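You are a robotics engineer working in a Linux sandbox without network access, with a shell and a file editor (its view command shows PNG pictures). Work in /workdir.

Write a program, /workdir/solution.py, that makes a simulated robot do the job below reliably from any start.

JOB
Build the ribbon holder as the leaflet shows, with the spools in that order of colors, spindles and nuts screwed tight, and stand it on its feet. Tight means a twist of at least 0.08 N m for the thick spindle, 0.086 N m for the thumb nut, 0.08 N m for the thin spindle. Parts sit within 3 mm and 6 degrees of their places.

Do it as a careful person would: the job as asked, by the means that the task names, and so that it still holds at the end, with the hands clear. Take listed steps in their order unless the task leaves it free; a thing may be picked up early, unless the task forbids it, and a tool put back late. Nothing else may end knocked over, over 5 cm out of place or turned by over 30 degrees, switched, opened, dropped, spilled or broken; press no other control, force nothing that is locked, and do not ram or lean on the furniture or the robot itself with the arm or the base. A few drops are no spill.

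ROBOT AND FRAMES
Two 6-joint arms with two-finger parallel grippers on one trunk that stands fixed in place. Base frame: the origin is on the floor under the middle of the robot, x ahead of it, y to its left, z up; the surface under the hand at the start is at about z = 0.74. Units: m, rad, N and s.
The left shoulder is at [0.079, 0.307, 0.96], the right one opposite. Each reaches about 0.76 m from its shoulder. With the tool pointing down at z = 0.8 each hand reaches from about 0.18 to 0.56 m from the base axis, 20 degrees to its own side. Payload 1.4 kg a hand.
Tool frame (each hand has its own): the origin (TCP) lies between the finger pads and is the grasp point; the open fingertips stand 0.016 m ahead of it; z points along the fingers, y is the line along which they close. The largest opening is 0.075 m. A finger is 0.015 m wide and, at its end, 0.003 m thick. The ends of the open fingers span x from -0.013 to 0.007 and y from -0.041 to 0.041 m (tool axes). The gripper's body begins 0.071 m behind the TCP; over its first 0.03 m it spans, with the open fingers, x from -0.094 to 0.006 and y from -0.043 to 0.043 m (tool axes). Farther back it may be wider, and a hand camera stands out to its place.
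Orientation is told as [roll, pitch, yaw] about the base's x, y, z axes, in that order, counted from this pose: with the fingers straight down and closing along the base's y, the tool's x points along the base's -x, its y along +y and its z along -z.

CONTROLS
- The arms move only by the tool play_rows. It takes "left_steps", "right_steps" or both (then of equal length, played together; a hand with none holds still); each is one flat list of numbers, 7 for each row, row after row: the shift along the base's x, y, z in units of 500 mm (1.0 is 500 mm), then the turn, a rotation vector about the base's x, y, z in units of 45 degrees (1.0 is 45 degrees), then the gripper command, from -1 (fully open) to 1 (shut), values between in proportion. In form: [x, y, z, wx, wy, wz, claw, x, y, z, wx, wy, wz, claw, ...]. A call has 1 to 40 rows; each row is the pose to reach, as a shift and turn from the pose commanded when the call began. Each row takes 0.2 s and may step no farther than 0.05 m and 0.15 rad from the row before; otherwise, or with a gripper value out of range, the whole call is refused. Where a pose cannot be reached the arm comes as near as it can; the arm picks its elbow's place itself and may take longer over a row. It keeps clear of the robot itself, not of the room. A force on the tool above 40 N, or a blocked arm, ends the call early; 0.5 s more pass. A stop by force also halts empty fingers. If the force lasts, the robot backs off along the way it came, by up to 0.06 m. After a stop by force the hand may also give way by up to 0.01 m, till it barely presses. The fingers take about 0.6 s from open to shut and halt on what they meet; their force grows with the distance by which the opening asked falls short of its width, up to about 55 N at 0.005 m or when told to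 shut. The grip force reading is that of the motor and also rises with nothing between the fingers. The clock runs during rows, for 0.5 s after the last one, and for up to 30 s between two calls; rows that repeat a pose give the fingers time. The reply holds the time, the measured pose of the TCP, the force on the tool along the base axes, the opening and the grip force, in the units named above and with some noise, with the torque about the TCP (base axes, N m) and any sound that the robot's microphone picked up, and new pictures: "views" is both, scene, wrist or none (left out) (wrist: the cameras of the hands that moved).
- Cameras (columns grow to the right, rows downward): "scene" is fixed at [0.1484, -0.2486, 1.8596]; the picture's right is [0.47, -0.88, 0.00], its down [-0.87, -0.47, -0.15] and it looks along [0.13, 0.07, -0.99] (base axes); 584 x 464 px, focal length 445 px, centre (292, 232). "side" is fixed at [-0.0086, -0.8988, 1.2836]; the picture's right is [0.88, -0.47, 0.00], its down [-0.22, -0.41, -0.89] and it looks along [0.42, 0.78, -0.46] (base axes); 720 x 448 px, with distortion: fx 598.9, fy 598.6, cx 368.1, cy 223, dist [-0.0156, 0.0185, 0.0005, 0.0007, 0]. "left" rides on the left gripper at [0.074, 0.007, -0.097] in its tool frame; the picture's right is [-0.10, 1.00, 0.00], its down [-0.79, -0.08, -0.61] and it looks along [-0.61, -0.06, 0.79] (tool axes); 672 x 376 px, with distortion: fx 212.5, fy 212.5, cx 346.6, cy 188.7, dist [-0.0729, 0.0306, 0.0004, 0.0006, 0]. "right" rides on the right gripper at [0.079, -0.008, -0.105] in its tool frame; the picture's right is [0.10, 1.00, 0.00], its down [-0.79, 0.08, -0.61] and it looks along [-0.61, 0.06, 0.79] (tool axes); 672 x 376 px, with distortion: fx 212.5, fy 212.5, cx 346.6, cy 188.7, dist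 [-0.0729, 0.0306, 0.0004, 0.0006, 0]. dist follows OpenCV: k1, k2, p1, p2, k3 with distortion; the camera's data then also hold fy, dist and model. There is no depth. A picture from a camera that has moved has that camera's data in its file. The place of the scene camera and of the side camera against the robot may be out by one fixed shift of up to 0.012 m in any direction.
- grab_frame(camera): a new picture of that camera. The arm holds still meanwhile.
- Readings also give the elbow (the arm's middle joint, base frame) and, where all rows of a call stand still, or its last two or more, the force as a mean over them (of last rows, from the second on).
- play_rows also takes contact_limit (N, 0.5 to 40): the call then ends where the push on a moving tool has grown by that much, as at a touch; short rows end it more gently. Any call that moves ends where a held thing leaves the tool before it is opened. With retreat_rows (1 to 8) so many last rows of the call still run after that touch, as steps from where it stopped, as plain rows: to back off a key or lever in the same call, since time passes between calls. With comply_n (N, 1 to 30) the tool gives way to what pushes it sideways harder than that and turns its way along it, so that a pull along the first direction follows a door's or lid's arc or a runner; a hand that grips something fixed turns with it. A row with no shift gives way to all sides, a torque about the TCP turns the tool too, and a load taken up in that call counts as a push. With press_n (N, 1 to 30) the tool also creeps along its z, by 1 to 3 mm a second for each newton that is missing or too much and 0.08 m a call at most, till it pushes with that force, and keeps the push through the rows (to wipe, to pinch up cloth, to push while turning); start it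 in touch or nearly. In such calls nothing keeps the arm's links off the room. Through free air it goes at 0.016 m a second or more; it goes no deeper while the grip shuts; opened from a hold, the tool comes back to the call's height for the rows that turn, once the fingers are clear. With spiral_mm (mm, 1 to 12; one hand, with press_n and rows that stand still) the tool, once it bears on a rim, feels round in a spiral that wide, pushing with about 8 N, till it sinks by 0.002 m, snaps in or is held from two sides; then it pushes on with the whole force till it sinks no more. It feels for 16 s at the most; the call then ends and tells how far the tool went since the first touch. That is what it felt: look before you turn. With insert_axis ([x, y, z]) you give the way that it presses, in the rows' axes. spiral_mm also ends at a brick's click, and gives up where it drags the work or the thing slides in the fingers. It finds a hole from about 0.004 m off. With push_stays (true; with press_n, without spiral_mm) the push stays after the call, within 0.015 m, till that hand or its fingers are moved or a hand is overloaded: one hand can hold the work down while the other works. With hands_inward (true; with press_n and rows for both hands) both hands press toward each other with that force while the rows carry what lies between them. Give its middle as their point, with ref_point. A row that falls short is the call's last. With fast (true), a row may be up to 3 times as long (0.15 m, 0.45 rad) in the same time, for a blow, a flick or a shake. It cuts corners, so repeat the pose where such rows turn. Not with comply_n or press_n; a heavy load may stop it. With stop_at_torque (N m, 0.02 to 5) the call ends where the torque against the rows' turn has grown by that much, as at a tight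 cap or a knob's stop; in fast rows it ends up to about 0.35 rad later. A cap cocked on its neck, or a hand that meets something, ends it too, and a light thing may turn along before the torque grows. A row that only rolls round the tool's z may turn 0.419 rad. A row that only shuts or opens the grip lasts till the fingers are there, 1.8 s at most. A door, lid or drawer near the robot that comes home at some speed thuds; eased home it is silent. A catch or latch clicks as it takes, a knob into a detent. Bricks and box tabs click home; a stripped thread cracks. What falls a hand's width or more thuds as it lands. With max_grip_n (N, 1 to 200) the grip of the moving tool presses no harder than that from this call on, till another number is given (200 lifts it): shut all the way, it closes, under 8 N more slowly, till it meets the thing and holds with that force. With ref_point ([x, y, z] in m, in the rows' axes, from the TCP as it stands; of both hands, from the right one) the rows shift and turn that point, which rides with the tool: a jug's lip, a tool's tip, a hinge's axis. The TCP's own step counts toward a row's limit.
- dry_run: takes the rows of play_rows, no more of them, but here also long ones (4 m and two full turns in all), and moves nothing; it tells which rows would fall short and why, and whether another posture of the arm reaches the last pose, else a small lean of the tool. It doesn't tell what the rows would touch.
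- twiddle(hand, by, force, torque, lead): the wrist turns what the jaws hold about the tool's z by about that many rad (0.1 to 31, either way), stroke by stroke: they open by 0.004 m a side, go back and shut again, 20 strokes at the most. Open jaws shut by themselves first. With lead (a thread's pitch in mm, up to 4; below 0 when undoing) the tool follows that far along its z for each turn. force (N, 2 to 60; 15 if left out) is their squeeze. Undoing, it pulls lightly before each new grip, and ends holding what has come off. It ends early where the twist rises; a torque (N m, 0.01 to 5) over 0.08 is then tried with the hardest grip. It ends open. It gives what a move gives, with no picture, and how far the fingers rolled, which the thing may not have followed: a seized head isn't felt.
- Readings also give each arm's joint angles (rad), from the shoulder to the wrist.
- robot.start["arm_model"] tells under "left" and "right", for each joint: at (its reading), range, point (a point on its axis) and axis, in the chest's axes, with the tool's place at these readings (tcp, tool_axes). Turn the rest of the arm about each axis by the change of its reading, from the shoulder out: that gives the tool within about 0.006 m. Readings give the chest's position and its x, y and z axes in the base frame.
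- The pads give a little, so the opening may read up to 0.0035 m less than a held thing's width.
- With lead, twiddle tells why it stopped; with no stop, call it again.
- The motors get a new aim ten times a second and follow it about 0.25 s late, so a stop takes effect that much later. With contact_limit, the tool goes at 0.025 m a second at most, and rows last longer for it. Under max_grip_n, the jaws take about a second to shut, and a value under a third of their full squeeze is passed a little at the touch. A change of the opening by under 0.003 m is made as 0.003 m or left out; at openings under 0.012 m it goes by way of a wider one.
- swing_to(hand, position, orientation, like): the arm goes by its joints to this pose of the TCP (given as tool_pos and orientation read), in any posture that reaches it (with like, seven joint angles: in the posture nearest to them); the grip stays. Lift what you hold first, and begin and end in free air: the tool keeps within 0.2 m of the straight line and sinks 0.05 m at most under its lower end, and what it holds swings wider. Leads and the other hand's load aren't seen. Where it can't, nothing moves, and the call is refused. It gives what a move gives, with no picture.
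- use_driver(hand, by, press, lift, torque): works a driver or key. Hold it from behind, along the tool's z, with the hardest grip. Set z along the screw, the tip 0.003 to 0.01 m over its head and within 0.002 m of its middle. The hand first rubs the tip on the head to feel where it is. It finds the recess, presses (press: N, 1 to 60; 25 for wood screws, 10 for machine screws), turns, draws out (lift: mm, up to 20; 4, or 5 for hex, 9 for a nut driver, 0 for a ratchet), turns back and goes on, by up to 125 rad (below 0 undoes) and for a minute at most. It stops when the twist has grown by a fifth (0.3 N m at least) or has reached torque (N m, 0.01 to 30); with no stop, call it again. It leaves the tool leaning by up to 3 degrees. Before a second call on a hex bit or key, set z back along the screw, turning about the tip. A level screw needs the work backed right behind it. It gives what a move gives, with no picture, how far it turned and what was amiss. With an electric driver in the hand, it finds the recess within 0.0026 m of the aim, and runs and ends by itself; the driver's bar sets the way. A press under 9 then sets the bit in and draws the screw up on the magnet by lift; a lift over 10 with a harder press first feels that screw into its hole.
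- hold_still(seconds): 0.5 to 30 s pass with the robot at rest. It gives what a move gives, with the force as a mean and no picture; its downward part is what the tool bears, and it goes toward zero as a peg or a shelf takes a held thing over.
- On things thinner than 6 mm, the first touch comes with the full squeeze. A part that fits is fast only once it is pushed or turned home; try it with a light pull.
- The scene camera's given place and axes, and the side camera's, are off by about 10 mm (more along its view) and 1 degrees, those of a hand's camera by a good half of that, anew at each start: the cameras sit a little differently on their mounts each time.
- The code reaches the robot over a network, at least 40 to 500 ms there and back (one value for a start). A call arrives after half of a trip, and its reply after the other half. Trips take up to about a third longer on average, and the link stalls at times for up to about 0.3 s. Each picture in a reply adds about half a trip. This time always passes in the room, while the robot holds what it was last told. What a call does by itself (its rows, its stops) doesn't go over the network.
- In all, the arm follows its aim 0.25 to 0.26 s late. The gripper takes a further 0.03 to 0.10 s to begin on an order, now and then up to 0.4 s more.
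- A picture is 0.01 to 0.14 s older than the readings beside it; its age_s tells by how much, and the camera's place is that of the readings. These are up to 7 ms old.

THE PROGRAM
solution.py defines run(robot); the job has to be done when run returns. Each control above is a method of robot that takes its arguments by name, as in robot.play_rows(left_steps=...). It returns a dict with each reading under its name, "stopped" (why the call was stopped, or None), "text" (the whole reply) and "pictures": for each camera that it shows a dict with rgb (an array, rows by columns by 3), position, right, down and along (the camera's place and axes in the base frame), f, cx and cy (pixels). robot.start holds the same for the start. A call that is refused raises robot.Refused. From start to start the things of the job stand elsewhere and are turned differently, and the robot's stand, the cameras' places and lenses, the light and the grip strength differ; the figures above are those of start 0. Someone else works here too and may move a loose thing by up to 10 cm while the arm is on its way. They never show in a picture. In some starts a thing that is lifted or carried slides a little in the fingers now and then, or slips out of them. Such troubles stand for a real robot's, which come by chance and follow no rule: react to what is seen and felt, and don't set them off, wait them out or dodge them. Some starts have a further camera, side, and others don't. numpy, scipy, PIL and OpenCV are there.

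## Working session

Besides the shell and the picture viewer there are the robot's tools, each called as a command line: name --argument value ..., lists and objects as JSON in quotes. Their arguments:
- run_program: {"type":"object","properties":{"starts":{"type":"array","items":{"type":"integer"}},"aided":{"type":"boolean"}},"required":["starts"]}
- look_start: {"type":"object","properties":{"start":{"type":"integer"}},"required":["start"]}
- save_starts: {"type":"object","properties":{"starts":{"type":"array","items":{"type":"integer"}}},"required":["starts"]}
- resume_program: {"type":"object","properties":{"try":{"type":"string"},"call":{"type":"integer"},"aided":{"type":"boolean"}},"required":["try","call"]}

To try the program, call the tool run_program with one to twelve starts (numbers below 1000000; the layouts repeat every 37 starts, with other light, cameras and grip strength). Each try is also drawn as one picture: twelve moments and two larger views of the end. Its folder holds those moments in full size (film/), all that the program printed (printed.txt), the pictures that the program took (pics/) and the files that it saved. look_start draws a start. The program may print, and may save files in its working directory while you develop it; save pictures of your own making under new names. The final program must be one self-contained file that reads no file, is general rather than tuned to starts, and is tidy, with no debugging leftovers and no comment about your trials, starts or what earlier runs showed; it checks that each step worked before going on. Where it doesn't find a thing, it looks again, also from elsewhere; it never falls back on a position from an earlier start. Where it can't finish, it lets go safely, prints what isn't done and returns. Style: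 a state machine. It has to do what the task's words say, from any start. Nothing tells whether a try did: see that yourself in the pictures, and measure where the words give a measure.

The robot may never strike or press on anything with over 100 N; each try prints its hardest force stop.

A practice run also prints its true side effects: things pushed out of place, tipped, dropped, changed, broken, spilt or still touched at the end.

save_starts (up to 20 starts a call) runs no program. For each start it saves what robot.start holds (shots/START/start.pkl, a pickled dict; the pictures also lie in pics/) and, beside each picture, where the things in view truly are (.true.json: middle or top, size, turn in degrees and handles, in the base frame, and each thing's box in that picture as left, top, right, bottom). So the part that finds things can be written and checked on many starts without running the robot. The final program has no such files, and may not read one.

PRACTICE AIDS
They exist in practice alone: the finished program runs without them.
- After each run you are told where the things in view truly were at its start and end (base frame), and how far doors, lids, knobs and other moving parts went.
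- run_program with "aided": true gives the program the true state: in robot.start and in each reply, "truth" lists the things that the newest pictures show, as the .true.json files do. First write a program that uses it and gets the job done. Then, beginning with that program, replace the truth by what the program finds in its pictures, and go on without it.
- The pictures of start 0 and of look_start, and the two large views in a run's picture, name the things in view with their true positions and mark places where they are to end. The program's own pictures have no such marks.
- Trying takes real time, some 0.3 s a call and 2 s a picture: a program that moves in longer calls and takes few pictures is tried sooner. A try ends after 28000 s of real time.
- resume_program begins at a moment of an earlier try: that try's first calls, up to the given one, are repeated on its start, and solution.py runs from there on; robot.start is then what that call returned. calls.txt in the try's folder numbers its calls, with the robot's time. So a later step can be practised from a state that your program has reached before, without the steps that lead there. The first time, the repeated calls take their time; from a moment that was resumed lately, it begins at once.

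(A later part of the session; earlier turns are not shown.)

```bash
cd /workdir && cat src/p8c_hands.py src/p9_job.py
```

```text
# ---------------------------------------------------------------------------
# Handling things
# ---------------------------------------------------------------------------

LIGHT_GRIP, FIRM_GRIP = 25, 55
ROLL, PRESS = 1.9, 0.032


def ring(centre, radius, count=8):
    """Poses once round a small level circle, and back to its middle."""
    angles = np.arange(count + 1) * 2 * math.pi / count
    return [centre.shifted(radius * heading(angle)) for angle in angles] + [centre]


class Hands:
    """The skills of which the steps of the job are made."""

    def __init__(self, scene, eyes):
        self.scene, self.eyes = scene, eyes
        self.left, self.right = scene.arms

    @property
    def holder(self):
        return self.scene.things[HOLDER]

    def withdraw(self, arm, distance=0.045, direction=None):
        """Draws a hand straight back, or along a direction, as far as it can reach."""
        pose = arm.pose
        direction = -pose.axis if direction is None else direction
        rows = [arm.solve(pose.shifted(part * direction))
                for part in np.linspace(0, distance, 2 + int(distance / 0.012))[1:]]
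        arm.shake([row for row in rows if joint_room(row) > -0.05] or rows[:1], fading=3)

    def pick(self, arm, thing, leans):
        """Takes up a round thing, after a last look at it from just above."""
        self.scene.make_way(arm)
        seen = False
        for _ in range(5):
            grasp = grasp_for(self.scene, arm, thing, leans)
            if grasp is None:
                raise Trouble(f"the {arm.hand} hand can't get at the {thing.name}")
            above = grasp.pose.backed(0.055)
            if seen and span(above.p - arm.pose.p) < 0.015 and angle_between(
                    above.R[:, 1], arm.pose.R[:, 1]) < 0.3:
                break
            arm.set_opening(thing.width + 2 * FINGER_ROOM)
            seen = self.eyes.locate(thing, self.scene.view_from(arm, above))
            if not seen:
                self.eyes.find(thing)
                self.scene.make_way(arm)
        else:
            raise Trouble(f"the {thing.name} is not where it seemed to be")
        self.take(arm, thing, grasp.pose, grasp.held, 0.055)
        self.withdraw(arm, 0.03)

    def take(self, arm, thing, pose, held, distance):
        """Goes in along the fingers, from some distance, and grips a thing."""
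        arm.shake(arm.line(pose.backed(distance), 0.01)[:-1]
                  + [arm.solve(pose.backed(part)) for part in np.linspace(distance, 0, 8)])
        if np.linalg.norm(arm.pose.p - pose.p) > 0.0025:
            arm.slide(pose)
        arm.grip(thing, LIGHT_GRIP if thing.name in SPOOLS else FIRM_GRIP)
        arm.take_up(thing, held.shifted(arm.pose.inverse()(pose.p) * (1, 0, 1)))

    def hoist(self, height):
        """Lifts the right hand's load by a small height; returns how much higher it had to aim."""
        arm, start = self.right, self.right.pose
        for rise in height + np.array([0.003, 0.009, 0.015]):
            arm.slide(start.shifted(rise * UP), fading=3, free=False)
            if arm.pose.p[2] - start.p[2] > height:
                break
        return rise

    def put_aside(self, arm, holder_goal=None):
        """Sets an arm's load down at a free place on the board, as nearly level as may be."""
        thing = arm.load
        opening = min(WIDEST, thing.width + 2 * FINGER_ROOM)
        places = free_places(self.scene, arm, holder_goal)
        for tilt in (0.0, 0.3 * np.sign(arm.held.axis[0])):
            held = arm.held.turned(about(1, tilt))
            rise = 0.001 + thing.width / 2 * abs(tilt) * (thing.name in SPOOLS)
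            for place in places[:150]:
                stance = best_stance(self.scene, arm, place.shifted(rise * UP), [held], opening, but=[thing])
                if stance:
                    self.scene.travel(arm, stance.pose.backed(0.02).shifted(0.015 * UP))
                    arm.slide(stance.pose, 0.007, fading=6, free=False)
                    arm.let_go(FINGER_ROOM)
                    thing.pose = Pose((*thing.pose.p[:2], place.p[2]))
                    self.withdraw(arm)
                    return
        raise Trouble(f"there is no free place for the {thing.name}")

    def relocate(self, thing, holder_goal=None):
        """Moves a loose part to where it is out of the way and handy for the right arm."""
        grasps = {arm: grasp_for(self.scene, arm, thing, ANY_LEAN) for arm in self.scene.arms}
        if not any(grasps.values()):
            self.rake(thing)
            return
        arm = min(filter(grasps.get, grasps), key=lambda arm: grasps[arm].cost + 0.3 * (arm is self.left))
        self.pick(arm, thing, ANY_LEAN)
        self.put_aside(arm, holder_goal)

    def rake(self, thing):
        """Draws a loose part that is out of reach nearer, with shut fingers laid on it."""
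        self.eyes.find(thing)
        arm = min(self.scene.arms, key=lambda arm: span(thing.pose.p - ROOT[arm.hand]))
        away = thing.pose.p - ROOT[arm.hand]
        helds = [in_fingers(-0.003, lean).turned(about(2, roll), PAD)
                 for lean in (0.75, 0.9, 1.05) for roll in (-math.pi / 2, math.pi / 2)]
        others = self.scene.standing(thing)
        goals = [thing.pose.shifted(-max(0.03, span(away) - 0.59) / math.cos(aside) * heading(bearing(away) + aside))
                 for aside in (0, 0.3, -0.3, 0.6, -0.6)]
        goals.sort(key=lambda goal: -min([thing.width] + [
            gap_to(other, np.linspace(thing.pose.p, goal.p, 5) - 0.01 * UP) for other in others]))
        for goal in goals:
            stance = self.slide_stance(arm, thing, goal, helds, (0, 0, 0), 0.0)
            if stance:
                self.drag(arm, thing, goal, stance, 0.0)
                return
        raise Trouble(f"neither hand can get at the {thing.name}")

    def fetch(self, thing, leans):
        """Takes a round part into the right hand, by way of nearer places if need be."""
        for _ in range(4):
            if thing.name in LOOSE and not grasp_for(self.scene, self.right, thing, leans):
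                self.relocate(thing)
        self.pick(self.right, thing, leans)

    def arrange(self, unfitness, yaws=(0.0,)):
        """Brings the holder to a place on the board that suits the next step."""
        seen = False
        for _ in range(12):
            goal, in_way = plan_slide(self.scene, self.holder, unfitness, yaws)
            if goal is None:
                return
            if not seen:
                self.eyes.find(self.holder)
                seen = True
            elif in_way:
                for thing in in_way:
                    self.relocate(thing, goal)
                seen = False
            else:
                (self.lead if self.holder.handles else self.drag_panel)(goal)
                self.eyes.find(self.holder)
        raise Trouble("the holder won't go to its place")

    def slide_stance(self, arm, thing, goal, helds, spot, opening):
        """The best stance at a spot of a thing that stays in reach all the way to a goal."""
        moves = [pose @ thing.pose.inverse() for pose in track(thing.pose, goal, 0.04)]

        def way(pose):
            return [move @ pose for move in moves] + [
                end.shifted(0.03 * UP) for end in (pose, moves[-1] @ pose)]

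        return best_stance(self.scene, arm, thing.pose @ Pose(spot), helds, opening, way, [thing])

    def drag(self, arm, thing, goal, stance, opening):
        """Slides a thing along with the fingertips pressed on it."""
        here = thing.pose
        self.scene.make_way(arm)
        arm.set_opening(opening)
        self.scene.travel(arm, stance.pose.shifted(0.03 * UP))
        arm.slide(stance.pose.shifted(0.003 * UP), 0.008, fading=5)
        pressing = stance.pose.shifted(-0.021 * UP)
        arm.slide(pressing, 0.006, fading=2, free=False)
        stopped = arm.sweep([pose @ here.inverse() @ pressing for pose in track(here, goal)])
        thing.pose = here.shifted((arm.pose.p - stance.pose.p) * (1, 1, 0))
        arm.slide(arm.pose.shifted(0.004 * UP), 0.008, fading=2, free=False)
        self.withdraw(arm, 0.035, UP)
        if stopped:
            raise Trouble(f"the {thing.name} didn't slide: {stopped}")

    def drag_panel(self, goal):
        helds, opening = [in_fingers(0.003, lean) for lean in FORWARD_LEAN], 0.05
        stance = self.slide_stance(self.right, self.holder, goal, helds, (-0.003, 0, 0), opening)
        if stance is None:
            raise Trouble("the holder is out of reach")
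        self.drag(self.right, self.holder, goal, stance, opening)

    def lead(self, goal):
        """Carries the holder, just clear of the board, by a spindle's stud or nut."""
        arm, holder, here = self.right, self.holder, self.holder.pose
        helds = [in_fingers(0.003, lean) for lean in FORWARD_LEAN[:4]]
        choices = [(self.slide_stance(arm, holder, goal, helds, (*HOLE[name], level), width + 0.024), width)
                   for name, (level, width) in holder.handles.items()]
        if not any(stance for stance, _ in choices):
            raise Trouble("the holder is out of reach")
        stance, holder.width = min((choice for choice in choices if choice[0]),
                                   key=lambda choice: choice[0].cost)
        self.scene.make_way(arm)
        arm.set_opening(holder.width + 0.024)
        self.scene.travel(arm, stance.pose.backed(0.035))
        self.take(arm, holder, stance.pose, stance.pose.inverse() @ here, 0.035)
        rise = self.hoist(0.005)
        poses = [pose.shifted(rise * UP) @ arm.held.inverse() for pose in track(here, goal)]
        stopped = arm.sweep(poses)
        arm.slide(poses[-1].shifted(-(rise + 0.002) * UP), fading=6, free=False)
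        arm.let_go(0.012)
        holder.pose = Pose((*holder.pose.p[:2], here.p[2]), about(2, holder.pose.yaw))
        self.withdraw(arm, 0.035)
        if stopped:
            raise Trouble(f"the holder met something on its way: {stopped}")

    def line_up(self, seat, plan, rise, aside=0.0):
        """Brings the right hand's load to some height over its seat on the holder.

        `plan` picks a tool pose for the seat's pose. Returns that pose, as
        corrected by a look at the load and the holder.
        """
        arm = self.right
        for _ in range(3):
            before = self.holder.pose
            pose = plan(before @ seat)
            placed = before.inverse() @ pose @ arm.held
            view = self.scene.view_from(arm, pose.shifted(
                rise * UP - aside * unit(pose.R[:, 0] * (1, 1, 0))))
            self.eyes.gauge(arm, view)
            if not self.eyes.locate(self.holder, view):
                self.eyes.find(self.holder)
                self.scene.make_way(arm)
                continue
            goal = self.holder.pose @ placed @ arm.held.inverse()
            if span(goal.p - pose.p) < 0.015 and np.linalg.norm(turn_vector(goal.R @ pose.R.T)) < 0.1:
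                arm.settle(goal.shifted(rise * self.holder.pose.axis))
                return goal
        raise Trouble(f"the {arm.load.name} can't be lined up with its place")

    def feel_in(self, touch, depth):
        """Lowers the load past the pose at which it would bear on a rim, feeling round for the hole."""
        arm, up = self.right, self.holder.pose.axis
        goal = touch.shifted(-depth * up)
        arm.slide(goal, 0.004, fading=6, free=False)
        for radius in (0.0015, 0.003, 0.0045, None):
            if (touch.p - arm.pose.p) @ up > 0.005:
                return
            if radius:
                arm.shake([arm.solve(pose) for pose in ring(goal, radius, 10)], fading=3, free=False)
        raise Trouble(f"the {arm.load.name} didn't go into its place")

    def stroke(self, seat, press, **options):
        """Turns what the right hand grips clockwise, as far as the wrist goes.

        The hand presses by aiming some way below the seat. Tells whether the
        turn was stopped.
        """
        arm = self.right
        poses = orbit(arm, seat.shifted(-press * seat.axis), arm.held, arm.joints[5], ROLL, 0.13)
        return bool(arm.sweep(poses, **options))

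    def ease(self, seat, **options):
        """Takes the press off the part that the right hand grips."""
        arm = self.right
        pose = orbit(arm, seat, arm.held, arm.joints[5], ROLL, 1.0)[0]
        arm.slide(pose, 0.015, fading=2, free=False, **options)

    def regrip(self, part, seat):
        """Takes the right hand back round a part, for the next stroke."""
        arm = self.right
        arm.set_opening(part.width + 2 * FINGER_ROOM)
        if arm.sweep(orbit(arm, seat, arm.held, arm.joints[5], -ROLL, 0.3), fast=True):
            raise Trouble("the hand met something as it turned back")
        arm.grip(part, FIRM_GRIP)

# ---------------------------------------------------------------------------
# The job
# ---------------------------------------------------------------------------

STACKS = {"thin": ("pink", "orange", "teal", "blue", "purple"), "thick": ("red", "yellow", "green")}
ORDER = ("thick", "thin", "rail", *STACKS["thin"], *STACKS["thick"], "plain panel", *NUTS)
# Where each part ends, in the frame of the threaded panel.
SEATS = {name: Pose((*HOLE[name], 0)) for name in HOLE}
SEATS.update({name: Pose((*HOLE[spindle], count * SPOOLS[name][1][4]))
              for spindle, names in STACKS.items() for count, name in enumerate(names, 1)})
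SEATS["plain panel"] = Pose((0, 0, BODY + PANEL))
NUT_SPINDLE = dict(zip(NUTS, STACKS))
SEATS.update({name: Pose((*HOLE[NUT_SPINDLE[name]], BODY + PANEL + NUT_HEIGHT)) for name in NUTS})
# The length of thread that each screwed part has to go down.
THREADS = {"thick": 0.01, "thin": 0.01, **dict.fromkeys(NUTS, STUD - PANEL)}
# The tool's pose on a panel that it grips by its rounded edge.
SIDE_GRIP = Pose((0.036, -0.003, -PANEL / 2), [(0, 0, -1), (-1, 0, 0), (0, 1, 0)])
# The plain panel is the same either way up.
FLIPS = (Pose(), Pose((0, 0, -PANEL), about(0, math.pi)))


class Job:
    """The state machine. Each state does a step, checks it and names the next."""

    def __init__(self, robot):
        self.link = Link(robot)
        self.left, self.right = self.arms = [Arm(self.link, hand) for hand in ("left", "right")]
        self.scene = Scene(self.arms)
        self.eyes = Eyes(self.scene)
        self.hands = Hands(self.scene, self.eyes)
        self.things = self.scene.things
        self.views = []
        self.to_do = list(ORDER)
        self.state = "survey"

    @property
    def holder(self):
        return self.things[HOLDER]

    @property
    def part(self):
        return self.things[self.to_do[0]]

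    @property
    def seat(self):
        return self.holder.pose @ SEATS[self.part.name]

    def take_views(self, arm, postures):
        for joints in postures:
            self.views.append(self.scene.view_from(arm, joints))
            mark_spools(self.views[-1])
        self.scene.park(arm)

    def take_stock(self):
        """Calibrates the arms and lists the things that the pictures so far show."""
        poses, _ = calibrate(self.arms, self.views)
        panel = make_panel(HOLDER)
        panel.pose = find_flat_panel(panel, self.views)
        if panel.pose is None:
            raise Trouble("the threaded panel is not to be seen")
        for view in self.views:
            mark_panel(view, panel, self.scene.standing(self.things.get(panel.name)))
        poses, miss = calibrate(self.arms, self.views)
        near = nearest_views(self.views, panel, panel.pose, 4)
        panel.pose, _ = pin_down(panel, near, panel.pose, 0.02, LYING)
        board = find_board(self.views)
        if board is None:
            raise Trouble("the board and its racks are not to be seen")
        self.scene.board = make_board(board)
        things = [panel, make_panel("plain panel", board @ RACKED)]
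        things += [make_rod(name, board @ Pose((RACK_X, y, 0.012))) for name, y in RACK_Y.items()]
        things += [make_spool(name, SPOOLS[name][1], poses[name]) for name in SPOOLS if name in poses]
        self.things.clear()
        self.things.update({thing.name: thing for thing in things})
        for name, pose in zip(NUTS, find_nuts(self.views, self.scene)):
            self.things[name] = make_nut(name, pose)
        return np.array([pose.p for pose in poses.values()]), miss

    def survey(self):
        for arm in self.arms:
            self.scene.park(arm)
            arm.shake([arm.aimed_joints])
        for arm in self.arms:
            self.take_views(arm, LOOKOUTS * MIRROR[arm.hand])
        landmarks, _ = self.take_stock()
        for arm in self.arms:
            self.take_views(arm, varied_postures(self.scene, arm, landmarks, 9))
        _, self.miss = self.take_stock()
        return "place_holder"

    def unfit_from_above(self, pose):
        """How badly a pose of the holder suits work on its spindles with the hand upright."""
        spindles = pose([(*HOLE[name], 0) for name in STACKS])
        radii = np.linalg.norm((spindles - ROOT["right"])[:, :2], axis=1)
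        racked = [thing.pose.p[:2] for thing in self.scene.standing() if thing.name in RACK_Y]
        if radii.max() > 0.448 or (racked and cdist(spindles[:, :2], racked).min() < 0.07):
            return math.inf
        return 6 * max(0.0, radii.max() - 0.38, 0.28 - radii.min())

    def unfit_from_side(self, pose):
        """How badly a pose of the holder suits work with the hand level."""
        tool = pose @ SEATS["plain panel"] @ SIDE_GRIP
        if joint_room(inverse("right", tool)) < 0:
            return math.inf
        room = min(joint_room(self.right.solve(tool.backed(back))) for back in (0, 0.04))
        return 3 * max(0.0, 0.15 - room) if room > 0.04 else math.inf

    def place_holder(self):
        if not self.to_do:
            self.hands.arrange(self.unfit_from_side)
            return "stand_up"
        if self.part.name == "plain panel":
            self.hands.arrange(self.unfit_from_side, np.radians(np.arange(-130, 31, 8)))
            return "take_panel"
        self.hands.arrange(self.unfit_from_above)
        return "take_part"

    def take_part(self):
        name = self.part.name
        self.hands.fetch(self.part, SMALL_LEAN if name in SPOOLS else (0.0,))
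        return "start_thread" if name in THREADS else "slip_on" if name in SPOOLS else "push_in"

    def start_thread(self):
        """Sets a spindle or nut on its thread, turns it once and tries it with a light pull."""
        arm, thread = self.right, THREADS[self.part.name]
        home = self.hands.line_up(
            SEATS[self.part.name], lambda seat: orbit(arm, seat, arm.held, -ROLL, ROLL, 1.0)[0],
            thread + 0.01, 0.035 if self.part.name in NUTS else 0.0)
        up = self.holder.pose.axis
        pressing = home.shifted((thread - 0.006) * up)
        arm.shake(arm.line(pressing, 0.003) + [arm.solve(pose) for pose in ring(pressing, 0.0015)],
                  fading=5, free=False)
        self.hands.stroke(self.seat.shifted(thread * up), 0.016)
        return "try_thread"

    def try_thread(self):
        """Pulls lightly at the part: if its thread has taken, the holder comes along."""
        arm, start = self.right, self.right.pose
        self.hands.hoist(0.007)
        risen = arm.pose.p[2] - start.p[2]
        if self.eyes.lift_of_holder(self.holder, SEATS[self.part.name], arm.look()) < risen / 2:
            raise Trouble(f"the thread of the {self.part.name} didn't take")
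        arm.slide(start.shifted(-0.002 * UP), 0.01, fading=3, free=False, views="wrist")
        self.eyes.locate(self.holder, arm.look())
        return "tighten"

    def tighten(self):
        """Screws the part down until the twist stops a fresh stroke at once.

        Pressed on the board as it is, the holder only turns along at a far
        greater twist than is asked for, so that too shows the part tight.
        """
        arm, part, seat = self.right, self.part, self.seat
        arm.load, arm.held, part.pose = None, in_fingers(part.tips), seat
        stopped = False
        for _ in range(32):
            home, yaw = stopped, self.holder.pose.yaw
            self.hands.regrip(part, seat)
            stopped = self.hands.stroke(seat, PRESS, stop_at_torque=0.15 if home else 0.09)
            self.hands.ease(seat, views="wrist")
            seen = self.eyes.locate(self.holder, arm.look())
            if span(self.seat.p - seat.p) > 0.003:
                part.pose = seat = self.seat
            turned_along = not seen or wrap(yaw - self.holder.pose.yaw) > 0.35
            if turned_along or (home and stopped and arm.joints[5] < 0.6 - ROLL):
                arm.set_opening(part.width + 2 * FINGER_ROOM)
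                self.hands.withdraw(arm)
                return "check_part"
        raise Trouble(f"the {part.name} doesn't get tight")

    def stance_over(self, seat, rise):
        arm = self.right
        stance = best_stance(
            self.scene, arm, seat, [arm.held], min(WIDEST, arm.load.width + 0.012),
            lambda pose: [pose.shifted(part * rise * UP) for part in (0, 0.5, 1)], [arm.load])
        if stance is None:
            raise Trouble(f"the hand has no room to put the {arm.load.name} in")
        return stance.pose

    def push_in(self):
        """Puts the rail's dowel into its hole."""
        arm, dowel = self.right, ROD_FOOT["rail"][1]
        home = self.hands.line_up(SEATS["rail"], lambda seat: self.stance_over(seat, 0.045), dowel + 0.01)
        up = self.holder.pose.axis
        self.hands.feel_in(home.shifted(dowel * up), dowel + 0.004)
        arm.slide(home.shifted(-0.02 * up), fading=3, free=False)
        arm.slide(arm.pose, fading=3, free=False)
        arm.let_go(0.006)
        self.hands.withdraw(arm, 0.05, up)
        return "check_part"

    def slip_on(self):
        """Slips a spool over its spindle, down to its place or as far as the hand can follow."""
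        arm, spool = self.right, self.part
        x, y, level = SEATS[spool.name].p
        lowest = max(level + 0.001, BODY + STUD - 0.074 - spool.tips)
        rise = BODY + STUD + spool.height + 0.008 - lowest
        goal = self.hands.line_up(Pose((x, y, lowest)), lambda seat: self.stance_over(seat, rise), rise, 0.04)
        up = self.holder.pose.axis
        self.hands.feel_in(goal.shifted((BODY + spool.height - lowest) * up), 0.012)
        arm.slide(goal, 0.007, fading=4, free=False)
        if (arm.pose.p - goal.p) @ up > 0.008:
            raise Trouble(f"the {spool.name} spool stuck on its spindle")
        arm.let_go(0.006)
        spool.pose = self.seat
        self.hands.withdraw(arm, BODY + STUD - lowest - spool.tips + 0.01, up)
        return "check_part"

    def take_panel(self):
        """Takes the plain panel out of its rack, by its rounded edge."""
        arm, panel = self.right, self.part
        self.eyes.find(panel)
        self.scene.make_way(arm)
        grasp = max((panel.pose @ flip @ SIDE_GRIP for flip in FLIPS), key=lambda pose: joint_room(
            np.array([arm.solve(pose), arm.solve(pose.backed(0.04))])))
        arm.set_opening(PANEL + 2 * FINGER_ROOM)
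        self.scene.travel(arm, grasp.backed(0.04))
        self.hands.take(arm, panel, grasp, SIDE_GRIP.inverse(), 0.04)
        self.hands.withdraw(arm, 0.035)
        return "lay_on"

    def lay_on(self):
        """Lowers the plain panel over the studs, guided by the left hand's camera."""
        arm = self.right
        self.scene.travel(arm, self.seat.shifted((STUD + 0.05) * UP) @ arm.held.inverse())
        for joints in itertools.islice(self.eyes.vantages(self.left, self.holder), 0, 15, 5):
            log('vantage', joints, mm((self.left.true_pose(joints) @ self.left.mount).p - self.seat.p))
            if self.eyes.locate(self.holder, self.scene.view_from(self.left, joints)):
                break
        else:
            raise Trouble("the holder is not to be seen from the left")
        up = self.holder.pose.axis
        touch = self.seat.shifted(STUD * up)
        hover = touch.shifted(0.007 * up)
        arm.slide(hover.shifted(0.012 * up) @ arm.held.inverse(), 0.01)
        holes = [(*HOLE[name], 0) for name in STACKS]
        for _ in range(6):
            misses = self.eyes.watch(arm, self.left.look())(holes) - hover(holes)
            log('misses', mm(misses).tolist())
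            if max(map(span, misses)) < 0.001 and misses[0, 2] < 0.004:
                break
            arm.slide(hover @ arm.held.inverse())
        self.hands.feel_in(touch @ arm.held.inverse(), 0.01)
        home = self.seat @ arm.held.inverse()
        arm.slide(home.shifted(-0.015 * up), 0.004, fading=5, free=False)
        log('down', pstr(self.eyes.watch(arm, self.left.look())), pstr(self.seat))
        arm.slide(arm.pose, fading=3, free=False)
        arm.let_go(0.005)
        self.hands.withdraw(arm, 0.04)
        return "check_part"

    def stand_up(self):
        """Takes the holder by its upper panel and stands it on the panels' straight edges."""
        arm, holder = self.right, self.holder
        grip = SEATS["plain panel"] @ SIDE_GRIP
        self.scene.make_way(arm)
        holder.width = PANEL
        arm.set_opening(PANEL + 2 * FINGER_ROOM)
        if not self.eyes.locate(holder, self.scene.view_from(arm, (holder.pose @ grip).backed(0.04))):
            raise Trouble("the holder is not to be seen from the side")
        self.hands.take(arm, holder, holder.pose @ grip, grip.inverse(), 0.04)
        pose = plan_standing(self.scene, arm)
        self.hands.hoist(0.015)
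        arm.lose_aim()
        self.scene.travel(arm, pose.shifted(0.025 * UP))
        arm.slide(pose.shifted(-0.012 * UP), 0.004, fading=5, free=False)
        arm.let_go(FINGER_ROOM)
        holder.pose = pose @ arm.held
        self.hands.withdraw(arm)
        return "inspect"

    def inspect(self):
        for arm in self.arms:
            self.scene.park(arm)
        return "done"

    def check_part(self):
        """Sees that the part sits at its place, and counts it to the holder."""
        part, seat = self.part, SEATS[self.part.name]
        view = self.eyes.find(self.holder)
        gap = self.eyes.height_over(part, self.holder.pose @ seat, view, 0.015)
        log('GAP', part.name, gap)
        mount(self.holder, self.things.pop(self.to_do.pop(0)), seat)
        return "place_holder"


def mount(holder, part, seat):
    """Adds a part to the holder's shape, and notes by what the holder can now be carried."""
    x, y, top = seat.p
    if part.name in HOLE:
        holder.solids += rod_solids(part.name, (x, y))
    elif part.name == "plain panel":
        holder.solids.append(Plate(panel_outline(), BODY, top))
    else:
        holder.plain_solids.append(Cylinder(part.width / 2 - 0.001, top - part.height, top - 0.002, (x, y)))
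    if part.name in STACKS:
        holder.handles[part.name] = BODY, 0.006
    elif part.name == "plain panel":
        holder.handles = dict.fromkeys(STACKS, (top, 0.006))
    elif part.name in NUTS:
        holder.handles[NUT_SPINDLE[part.name]] = top + part.tips - 0.003, part.width
```

```bash
cd /workdir && cat dev/harness.py dev/off.py dev/calls.py dev/mk.sh dev/y1.py dev/ed.py dev/sink.py; ls runs
```

```text
# ---- dev harness ----
import pickle as _pk, time as _time, os as _os, sys as _sys, traceback as _tb, glob as _glob
np.set_printoptions(suppress=True, linewidth=220, precision=4)
class Recorder:
    def __init__(s, robot):
        s._r = robot; s.start = robot.start; s.Refused = robot.Refused; s.n = 0
        s._f = open('log.pkl', 'wb'); s._dump('start', {}, robot.start); s.last_truth = robot.start.get('truth')
    def _dump(s, name, k, r):
        _pk.dump((name, k, r), s._f); s._f.flush()
    def __getattr__(s, name):
        if name.startswith('_'): raise AttributeError(name)
        def f(**k):
            s.n += 1
            try: r = getattr(s._r, name)(**k)
            except s.Refused as e:
                s._dump(name, k, {'refused': str(e)}); raise
            s._dump(name, k, r); s.last_truth = r.get('truth') or s.last_truth
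            e = extra(r) if name != 'dry_run' else None
            if e and _J: log('   [%d] SAYS' % _J[0].callno(), e)
            return r
        return f
_LOGF = []; _J = []
def log(*a):
    if not _LOGF: _LOGF.append(open('notes.txt', 'w'))
    print(*a, file=_LOGF[0], flush=True)
def mm(v): return np.round(np.asarray(v) * 1000, 1)
def deg(v): return np.round(np.degrees(v), 1)
def extra(r):
    keys = ('time_s', 'left', 'right_', 'chest', 'right joints')
    return [l[:200] for l in r['text'].split('\n') if l and not l.startswith(keys) and not any(w in l for w in _DULL)]
_DULL = ('rows played', 'Picture', 'picture')
Job.callno = lambda s: getattr(s, '_base', 0) + s.link.robot.n
def _key(r): return '%07.1f_%.3f_%.3f' % (r['time_s'], r['right_tool_pos'][0], r['left_tool_pos'][1])
def _P(p): return None if p is None else (p.p, p.R)
def snapshot(job):
    return dict(n=job.callno(), state=job.state, to_do=list(job.to_do), reply={k: v for k, v in job.link.reply.items() if k != 'pictures'},
        board=_P(job.scene.board.pose), things={n: _P(t.pose) for n, t in job.things.items()},
        arms=[dict(errors=a.errors, mount=_P(a.mount), given=_P(a.given_mount), aim=_P(a.aim), known=a.aim_known, claw=a.claw, load=a.load and a.load.name, held=_P(a.held)) for a in job.arms])
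def checkpoint(job, tag=''):
    _os.makedirs('ck', exist_ok=True); d = snapshot(job)
    _pk.dump(d, open('ck/%04d_%s_%s.pkl' % (d['n'], job.state, _key(d['reply'])), 'wb'))
    log('=== call', d['n'], 'time', d['reply']['time_s'], 'cpu %.0f' % _time.process_time(), 'NEXT', job.state, job.to_do[:1])
def make_part(n):
    return make_spool(n, SPOOLS[n][1]) if n in SPOOLS else make_nut(n) if n in NUTS else make_rod(n) if n in HOLE else make_panel(n)
class _Stub:
    def __init__(s, r): s.start = dict(r, pictures={h: dict(right=(1,0,0), down=(0,1,0), along=(0,0,1), position=(0,0,0)) for h in ('left', 'right')})
def rebuild(d):
    Q = lambda x: None if x is None else Pose(*x)
    job = Job(_Stub(d['reply'])); job._base = d['n']; job.state = d['state']; job.to_do = list(d['to_do'])
    job.scene.board = make_board(Q(d['board']))
    for n, p in d['things'].items(): job.things[n] = make_part(n); job.things[n].pose = Q(p)
    for n in ORDER:
        if n not in job.to_do: mount(job.holder, make_part(n), SEATS[n])
    for a, e in zip(job.arms, d['arms']):
        a.errors, a.mount, a.given_mount, a.aim, a.aim_known, a.claw, a.held = e['errors'], Q(e['mount']), Q(e['given']), Q(e['aim']), e['known'], e['claw'], Q(e['held'])
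        a.load = job.things[e['load']] if e['load'] else None
    return job
def restore(robot):
    if robot.start.get('time_s') == 0: job = Job(robot)
    else:
        found = sorted(_glob.glob('/workdir/runs/*/ck/*_%s.pkl' % _key(robot.start)))
        path, n = (found[-1], None) if found else open('/workdir/dev/resume.txt').read().split()
        job = rebuild(_pk.load(open(path, 'rb'))); job.link.robot = robot; job.link.reply = robot.start
        if n:
            job._base = int(n)
            for a in job.arms: a.lose_aim(); a.claw = 1.0 if a.reading('grasp_force') > 8 else 1 - 2 * min(a.opening, WIDEST) / WIDEST
        log('RESUMED', path, job._base)
    _J[:] = [job]; return job
def truths(job, names=None):
    out = []
    for t in job.link.robot.last_truth or []:
        if not names or any(n in t['name'] for n in names): out.append('%s %s y%s t%s' % (t['name'][:9], np.round(np.array(t['centre']) * 1000).astype(int), t['yaw'], t.get('tilt')))
    return ' | '.join(out)
def pstr(p): return '%s yaw %.1f tilt %s' % (mm(p.p), deg(p.yaw), deg(turn_vector(turn_between(UP * np.sign(p.axis[2] + 1e-9), p.axis)))[:2])
def state(job, arm, tag, names=None):
    r = job.link.reply
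    log('  [%d]' % job.callno(), tag, 't', r['time_s'], pstr(arm.pose), 'roll', deg(arm.joints[5]), 'aim-p', mm(arm.aim.p - read_pose(r, arm.hand).p), 'open', mm(arm.opening), 'F', arm.reading('wrist_force'), 'Mz', arm.reading('moment')[2])
    if names:
        if 'truth' not in r: job.link.robot.grab_frame(camera=arm.hand)
        log('       ', truths(job, names))
def _after(cls, name, fn):
    old = getattr(cls, name)
    def new(s, *a, **k):
        out = old(s, *a, **k); fn(s, out, *a, **k); return out
    setattr(cls, name, new)
def _tn(n): return ['spool'] if n in SPOOLS else ['nut'] if n in NUTS else [n[:5]]
def _near(job, thing):
    T = [t for t in job.link.robot.last_truth or [] if _tn(thing.name)[0] in t['name']]
    if not T: return ''
    t = min(T, key=lambda t: span(np.array(t['centre']) - thing.pose.p)); return 'TRUE %s y%s t%s' % (np.round(np.array(t['centre']) * 1000).astype(int), t['yaw'], t.get('tilt'))
_MET = []
_fit0 = fit
def fit(*a, **k):
    out = _fit0(*a, **k); _MET.append('%.2f/%d' % out[1:]); return out
def _met():
    s = ' '.join(_MET[-3:]); _MET.clear(); return s
_after(Eyes, 'locate', lambda s, o, t, v: log('  [%d] locate' % _J[0].callno(), v.arm.hand[0], t.name, o, pstr(t.pose), '' if t.name in SPOOLS else _met(), _near(_J[0], t)))
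_after(Eyes, 'gauge', lambda s, o, a, v: log('  [%d] gauge' % _J[0].callno(), a.load.name, mm(a.held.p), 'axis', a.held.axis, _met()))
_after(Eyes, 'watch', lambda s, o, a, v: log('  [%d] watch' % _J[0].callno(), pstr(o), 'held', mm(a.held.p), _met(), truths(_J[0], ['panel'])))
_after(Eyes, 'height_over', lambda s, o, t, *a: log('  [%d] height' % _J[0].callno(), t.name, None if o is None else mm(o), _met()))
_after(Eyes, 'lift_of_holder', lambda s, o, *r: log('  [%d] lift' % _J[0].callno(), mm(o), _met()))
_after(Arm, 'grip', lambda s, o, t, f: state(_J[0], s, 'grip ' + s.hand[0] + ' ' + t.name))
_after(Arm, 'let_go', lambda s, o, r: state(_J[0], s, 'let go'))
_after(Arm, 'settle', lambda s, o, g, *a: log('  [%d] settled' % _J[0].callno(), mm(s.pose.p - g.p), deg(turn_vector(s.pose.R @ g.R.T))))
_after(Hands, 'stroke', lambda s, o, *a, **k: state(_J[0], s.right, 'stroke %s' % o))
_after(Hands, 'ease', lambda s, o, *a, **k: k and log('       ', truths(_J[0], ['thread', _J[0].to_do[0][:4].strip()])))
_after(Hands, 'feel_in', lambda s, o, t, d: log('  [%d] felt in' % _J[0].callno(), mm(s.right.pose.p - t.p)))
_after(Hands, 'drag', lambda s, o, a, t, g, *k: log('  [%d] dragged' % _J[0].callno(), t.name, pstr(g), 'guess', pstr(t.pose)))
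_after(Hands, 'lead', lambda s, o, g: log('  [%d] led to' % _J[0].callno(), pstr(g), 'guess', pstr(s.holder.pose)))
def drive(job, until=lambda job: False):
    while job.state != 'done' and not until(job):
        if hasattr(job, 'step'): job.step()
        else: job.state = getattr(job, job.state)()
        if job.scene.board: checkpoint(job)
def run(robot):
    try: experiment(Recorder(robot))
    except Exception as e:
        log(_tb.format_exc()); print('EXC', repr(e)[:200])
import os; os.environ['OPENBLAS_NUM_THREADS']='1'
import glob,pickle,time,sys
for f in sorted(glob.glob('/workdir/src/p*.py')): exec(compile(open(f).read(),f,'exec'))
_h=open('/workdir/dev/harness.py').read();exec(_h[:_h.index('def truths(')])
from montage import montage
def readlog(path):
    f=open(path if path.endswith('pkl') else f'/workdir/runs/{path}/log.pkl','rb');L=[]
    while True:
        try: L.append(pickle.load(f))
        except (EOFError,pickle.UnpicklingError): return L
def base_of(run):
    l=open(f'/workdir/runs/{run}/notes.txt').readline().split()
    return (int(l[2]) if len(l)>2 else int(os.path.basename(l[1])[:4]),l[1]) if l and l[0]=='RESUMED' else (0,None)
_LOGS={}
def at(run,call,after=False):
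    """job of the checkpoint before (or after) a call, and that call's view"""
    if run not in _LOGS: _LOGS.clear();_LOGS[run]=readlog(run)
    L=_LOGS[run];base,src=base_of(run);cks=([src] if src else [])+sorted(glob.glob(f'/workdir/runs/{run}/ck/*.pkl'))
    num=lambda c:int(os.path.basename(c)[:4]);before=[c for c in cks if num(c)<call]
    job=rebuild(pickle.load(open([c for c in cks if num(c)>=call][0] if after or not before else before[-1],'rb')))
    for n,k,r in L[:call-base+1]:
        if 'left_tool_pos' in r: job.link.reply=r
    V=[View(a,r['pictures'][a.hand]) for a in job.arms if a.hand in(r.get('pictures') or {})]
    for v in V: v.truth=r.get('truth')
    return job,(V[-1] if V else None)
def draw(view,items,zoom=2,others=(),crop=None):
    im=cv2.resize((255*(view.rgb[...,::-1]/255.)**0.75).astype(np.uint8),None,fx=zoom,fy=zoom,interpolation=cv2.INTER_CUBIC);U=[]
    for th,pose in items:
        pts,n,s=view.outline(th,pose,[o for o in others if o is not th])
        if not len(pts): continue
        px=view.project(pts);off,st=view.edge_offsets(px,n,s,1.5)
        for u,o,w in zip(px,off,st):
            U.append(u);c=(0,255,0) if abs(o)<0.8 and w>4.9 else (255,120,0) if w<=4.9 else (0,0,255)
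            cv2.circle(im,tuple(np.round(((u+0.5)*zoom-0.5)*16).astype(int)),16,c,-1,cv2.LINE_AA,4)
    if crop and U:
        c=((np.min(U,0)+np.max(U,0))/2*zoom).astype(int);im=np.pad(im,((crop,crop),(crop,crop),(0,0)))[c[1]+crop//2:c[1]+crop//2+crop,c[0]+crop//2:c[0]+crop//2+crop]
    return im
def plot(series,w=430,h=330):
    im=np.full((h,w,3),255,np.uint8);X=np.concatenate([s[0] for s in series]);Y=np.concatenate([s[1] for s in series])
    f=lambda x,y:(int(30+(x-X.min())/np.ptp(X)*(w-40)),int(h-15-(y-Y.min())/np.ptp(Y)*(h-35)))
    for (x,y),c in zip(series,[(255,0,0),(0,0,255),(150,150,150),(0,160,0)]):
        P=[f(a,b) for a,b in zip(x,y)]
        for a,b in zip(P,P[1:]): cv2.line(im,a,b,c,1);cv2.circle(im,b,2,c,-1)
    cv2.putText(im,'x %.1f..%.1f y %.1f..%.1f'%(X.min(),X.max(),Y.min(),Y.max()),(40,14),0,0.45,(0,0,0),1);return im
import sys; sys.path.insert(0,'/workdir/dev')
from off import *
def calls(run,a,b,hand='right'):
    L=readlog(run);base,_=base_of(run)
    for i in range(a,b+1):
        if not 0<=i-base<len(L): continue
        n,k,r=L[i-base]
        if 'left_tool_pos' not in r: print(i,n,r.get('text','')[:80]);continue
        p=read_pose(r,hand);rows=np.reshape(k.get(hand+'_steps',[]),(-1,7))
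        print(i,n[:4],len(rows),'last',mm(rows[-1,:3]*.5) if len(rows) else '','t',r['time_s'],'p',mm(p.p),'lean %.0f'%deg(angle_between(p.axis,-UP)),'q',np.round(inverse(hand,p),2),'F',r[hand+'_wrist_force'],'w',mm(r[hand+'_gripper_width']),(r['stopped'] or '')[:30])
if __name__=='__main__': calls(sys.argv[1],int(sys.argv[2]),int(sys.argv[3]),*sys.argv[4:])
#!/bin/bash
# usage: mk.sh experiment.py
cd /workdir; cat src/p*.py dev/harness.py dev/$1 > solution.py; python3 -m py_compile solution.py && echo built
def experiment(robot):
    drive(restore(robot))
def sub(f,a,b,n=1):
    f='/workdir/src/'+f if not f.startswith('/') else f
    s=open(f).read(); assert a in s,(f,a); open(f,'w').write(s.replace(a,b,n))
def between(f,a,b,new):
    f='/workdir/src/'+f if not f.startswith('/') else f
    s=open(f).read(); i=s.index(a); j=s.index(b,i+1) if b else len(s); open(f,'w').write(s[:i]+new+s[j:])
import re,sys,glob
def nums(s): return [float(x) for x in re.findall(r'-?\d+\.?\d*',s)]
for f in sorted(sum([glob.glob('/workdir/runs/%s*/notes.txt'%a) for a in sys.argv[1:]],[])):
    L=open(f).read().split('\n')
    for i,l in enumerate(L):
        if 'NEXT start_thread' in l:
            g=h=None;zs=[];lift='';name=l.split('[')[1][1:-2]
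            for m in L[i+1:]:
                if 'NEXT' in m and 'try_thread' not in m and 'tighten' not in m: break
                if ' gauge ' in m: g=nums(m.split('[')[2])
                if 'locate r threaded' in m and not zs: h=nums(m.split('[')[2])
                if ' stroke ' in m and g: zs.append(nums(m.split('[')[2])[2]-g[2]-h[2]-(132 if 'nut' in name else 0))
                if ' lift ' in m: lift=m.split('lift')[1].split()[0]
            print(f.split('/')[3],name,g and g[:3],'lift',lift,'above home',' '.join('%.1f'%z for z in zs))
003_start0
004_start0
004_start21
004_start5
004_start7
005_start21
006_start21
006_start5
007_start7
008_start7
009_start1
009_start11
009_start14
009_start3
009_start55
009_start8
010_start11
010_start3
010_start55
010_start8
011_start0
011_start8
012_start0
013_start0
014_start0
015_start0
016_start0
017_start0
018_start0
019_start0
020_start0
021_start0
022_start0
023_start0
024_start0
025_start0
026_start0
027_start0
028_start0
029_start0
029_start10
029_start11
029_start2
029_start22
029_start3
029_start32
029_start5
029_start7
029_start8
030_start7
```

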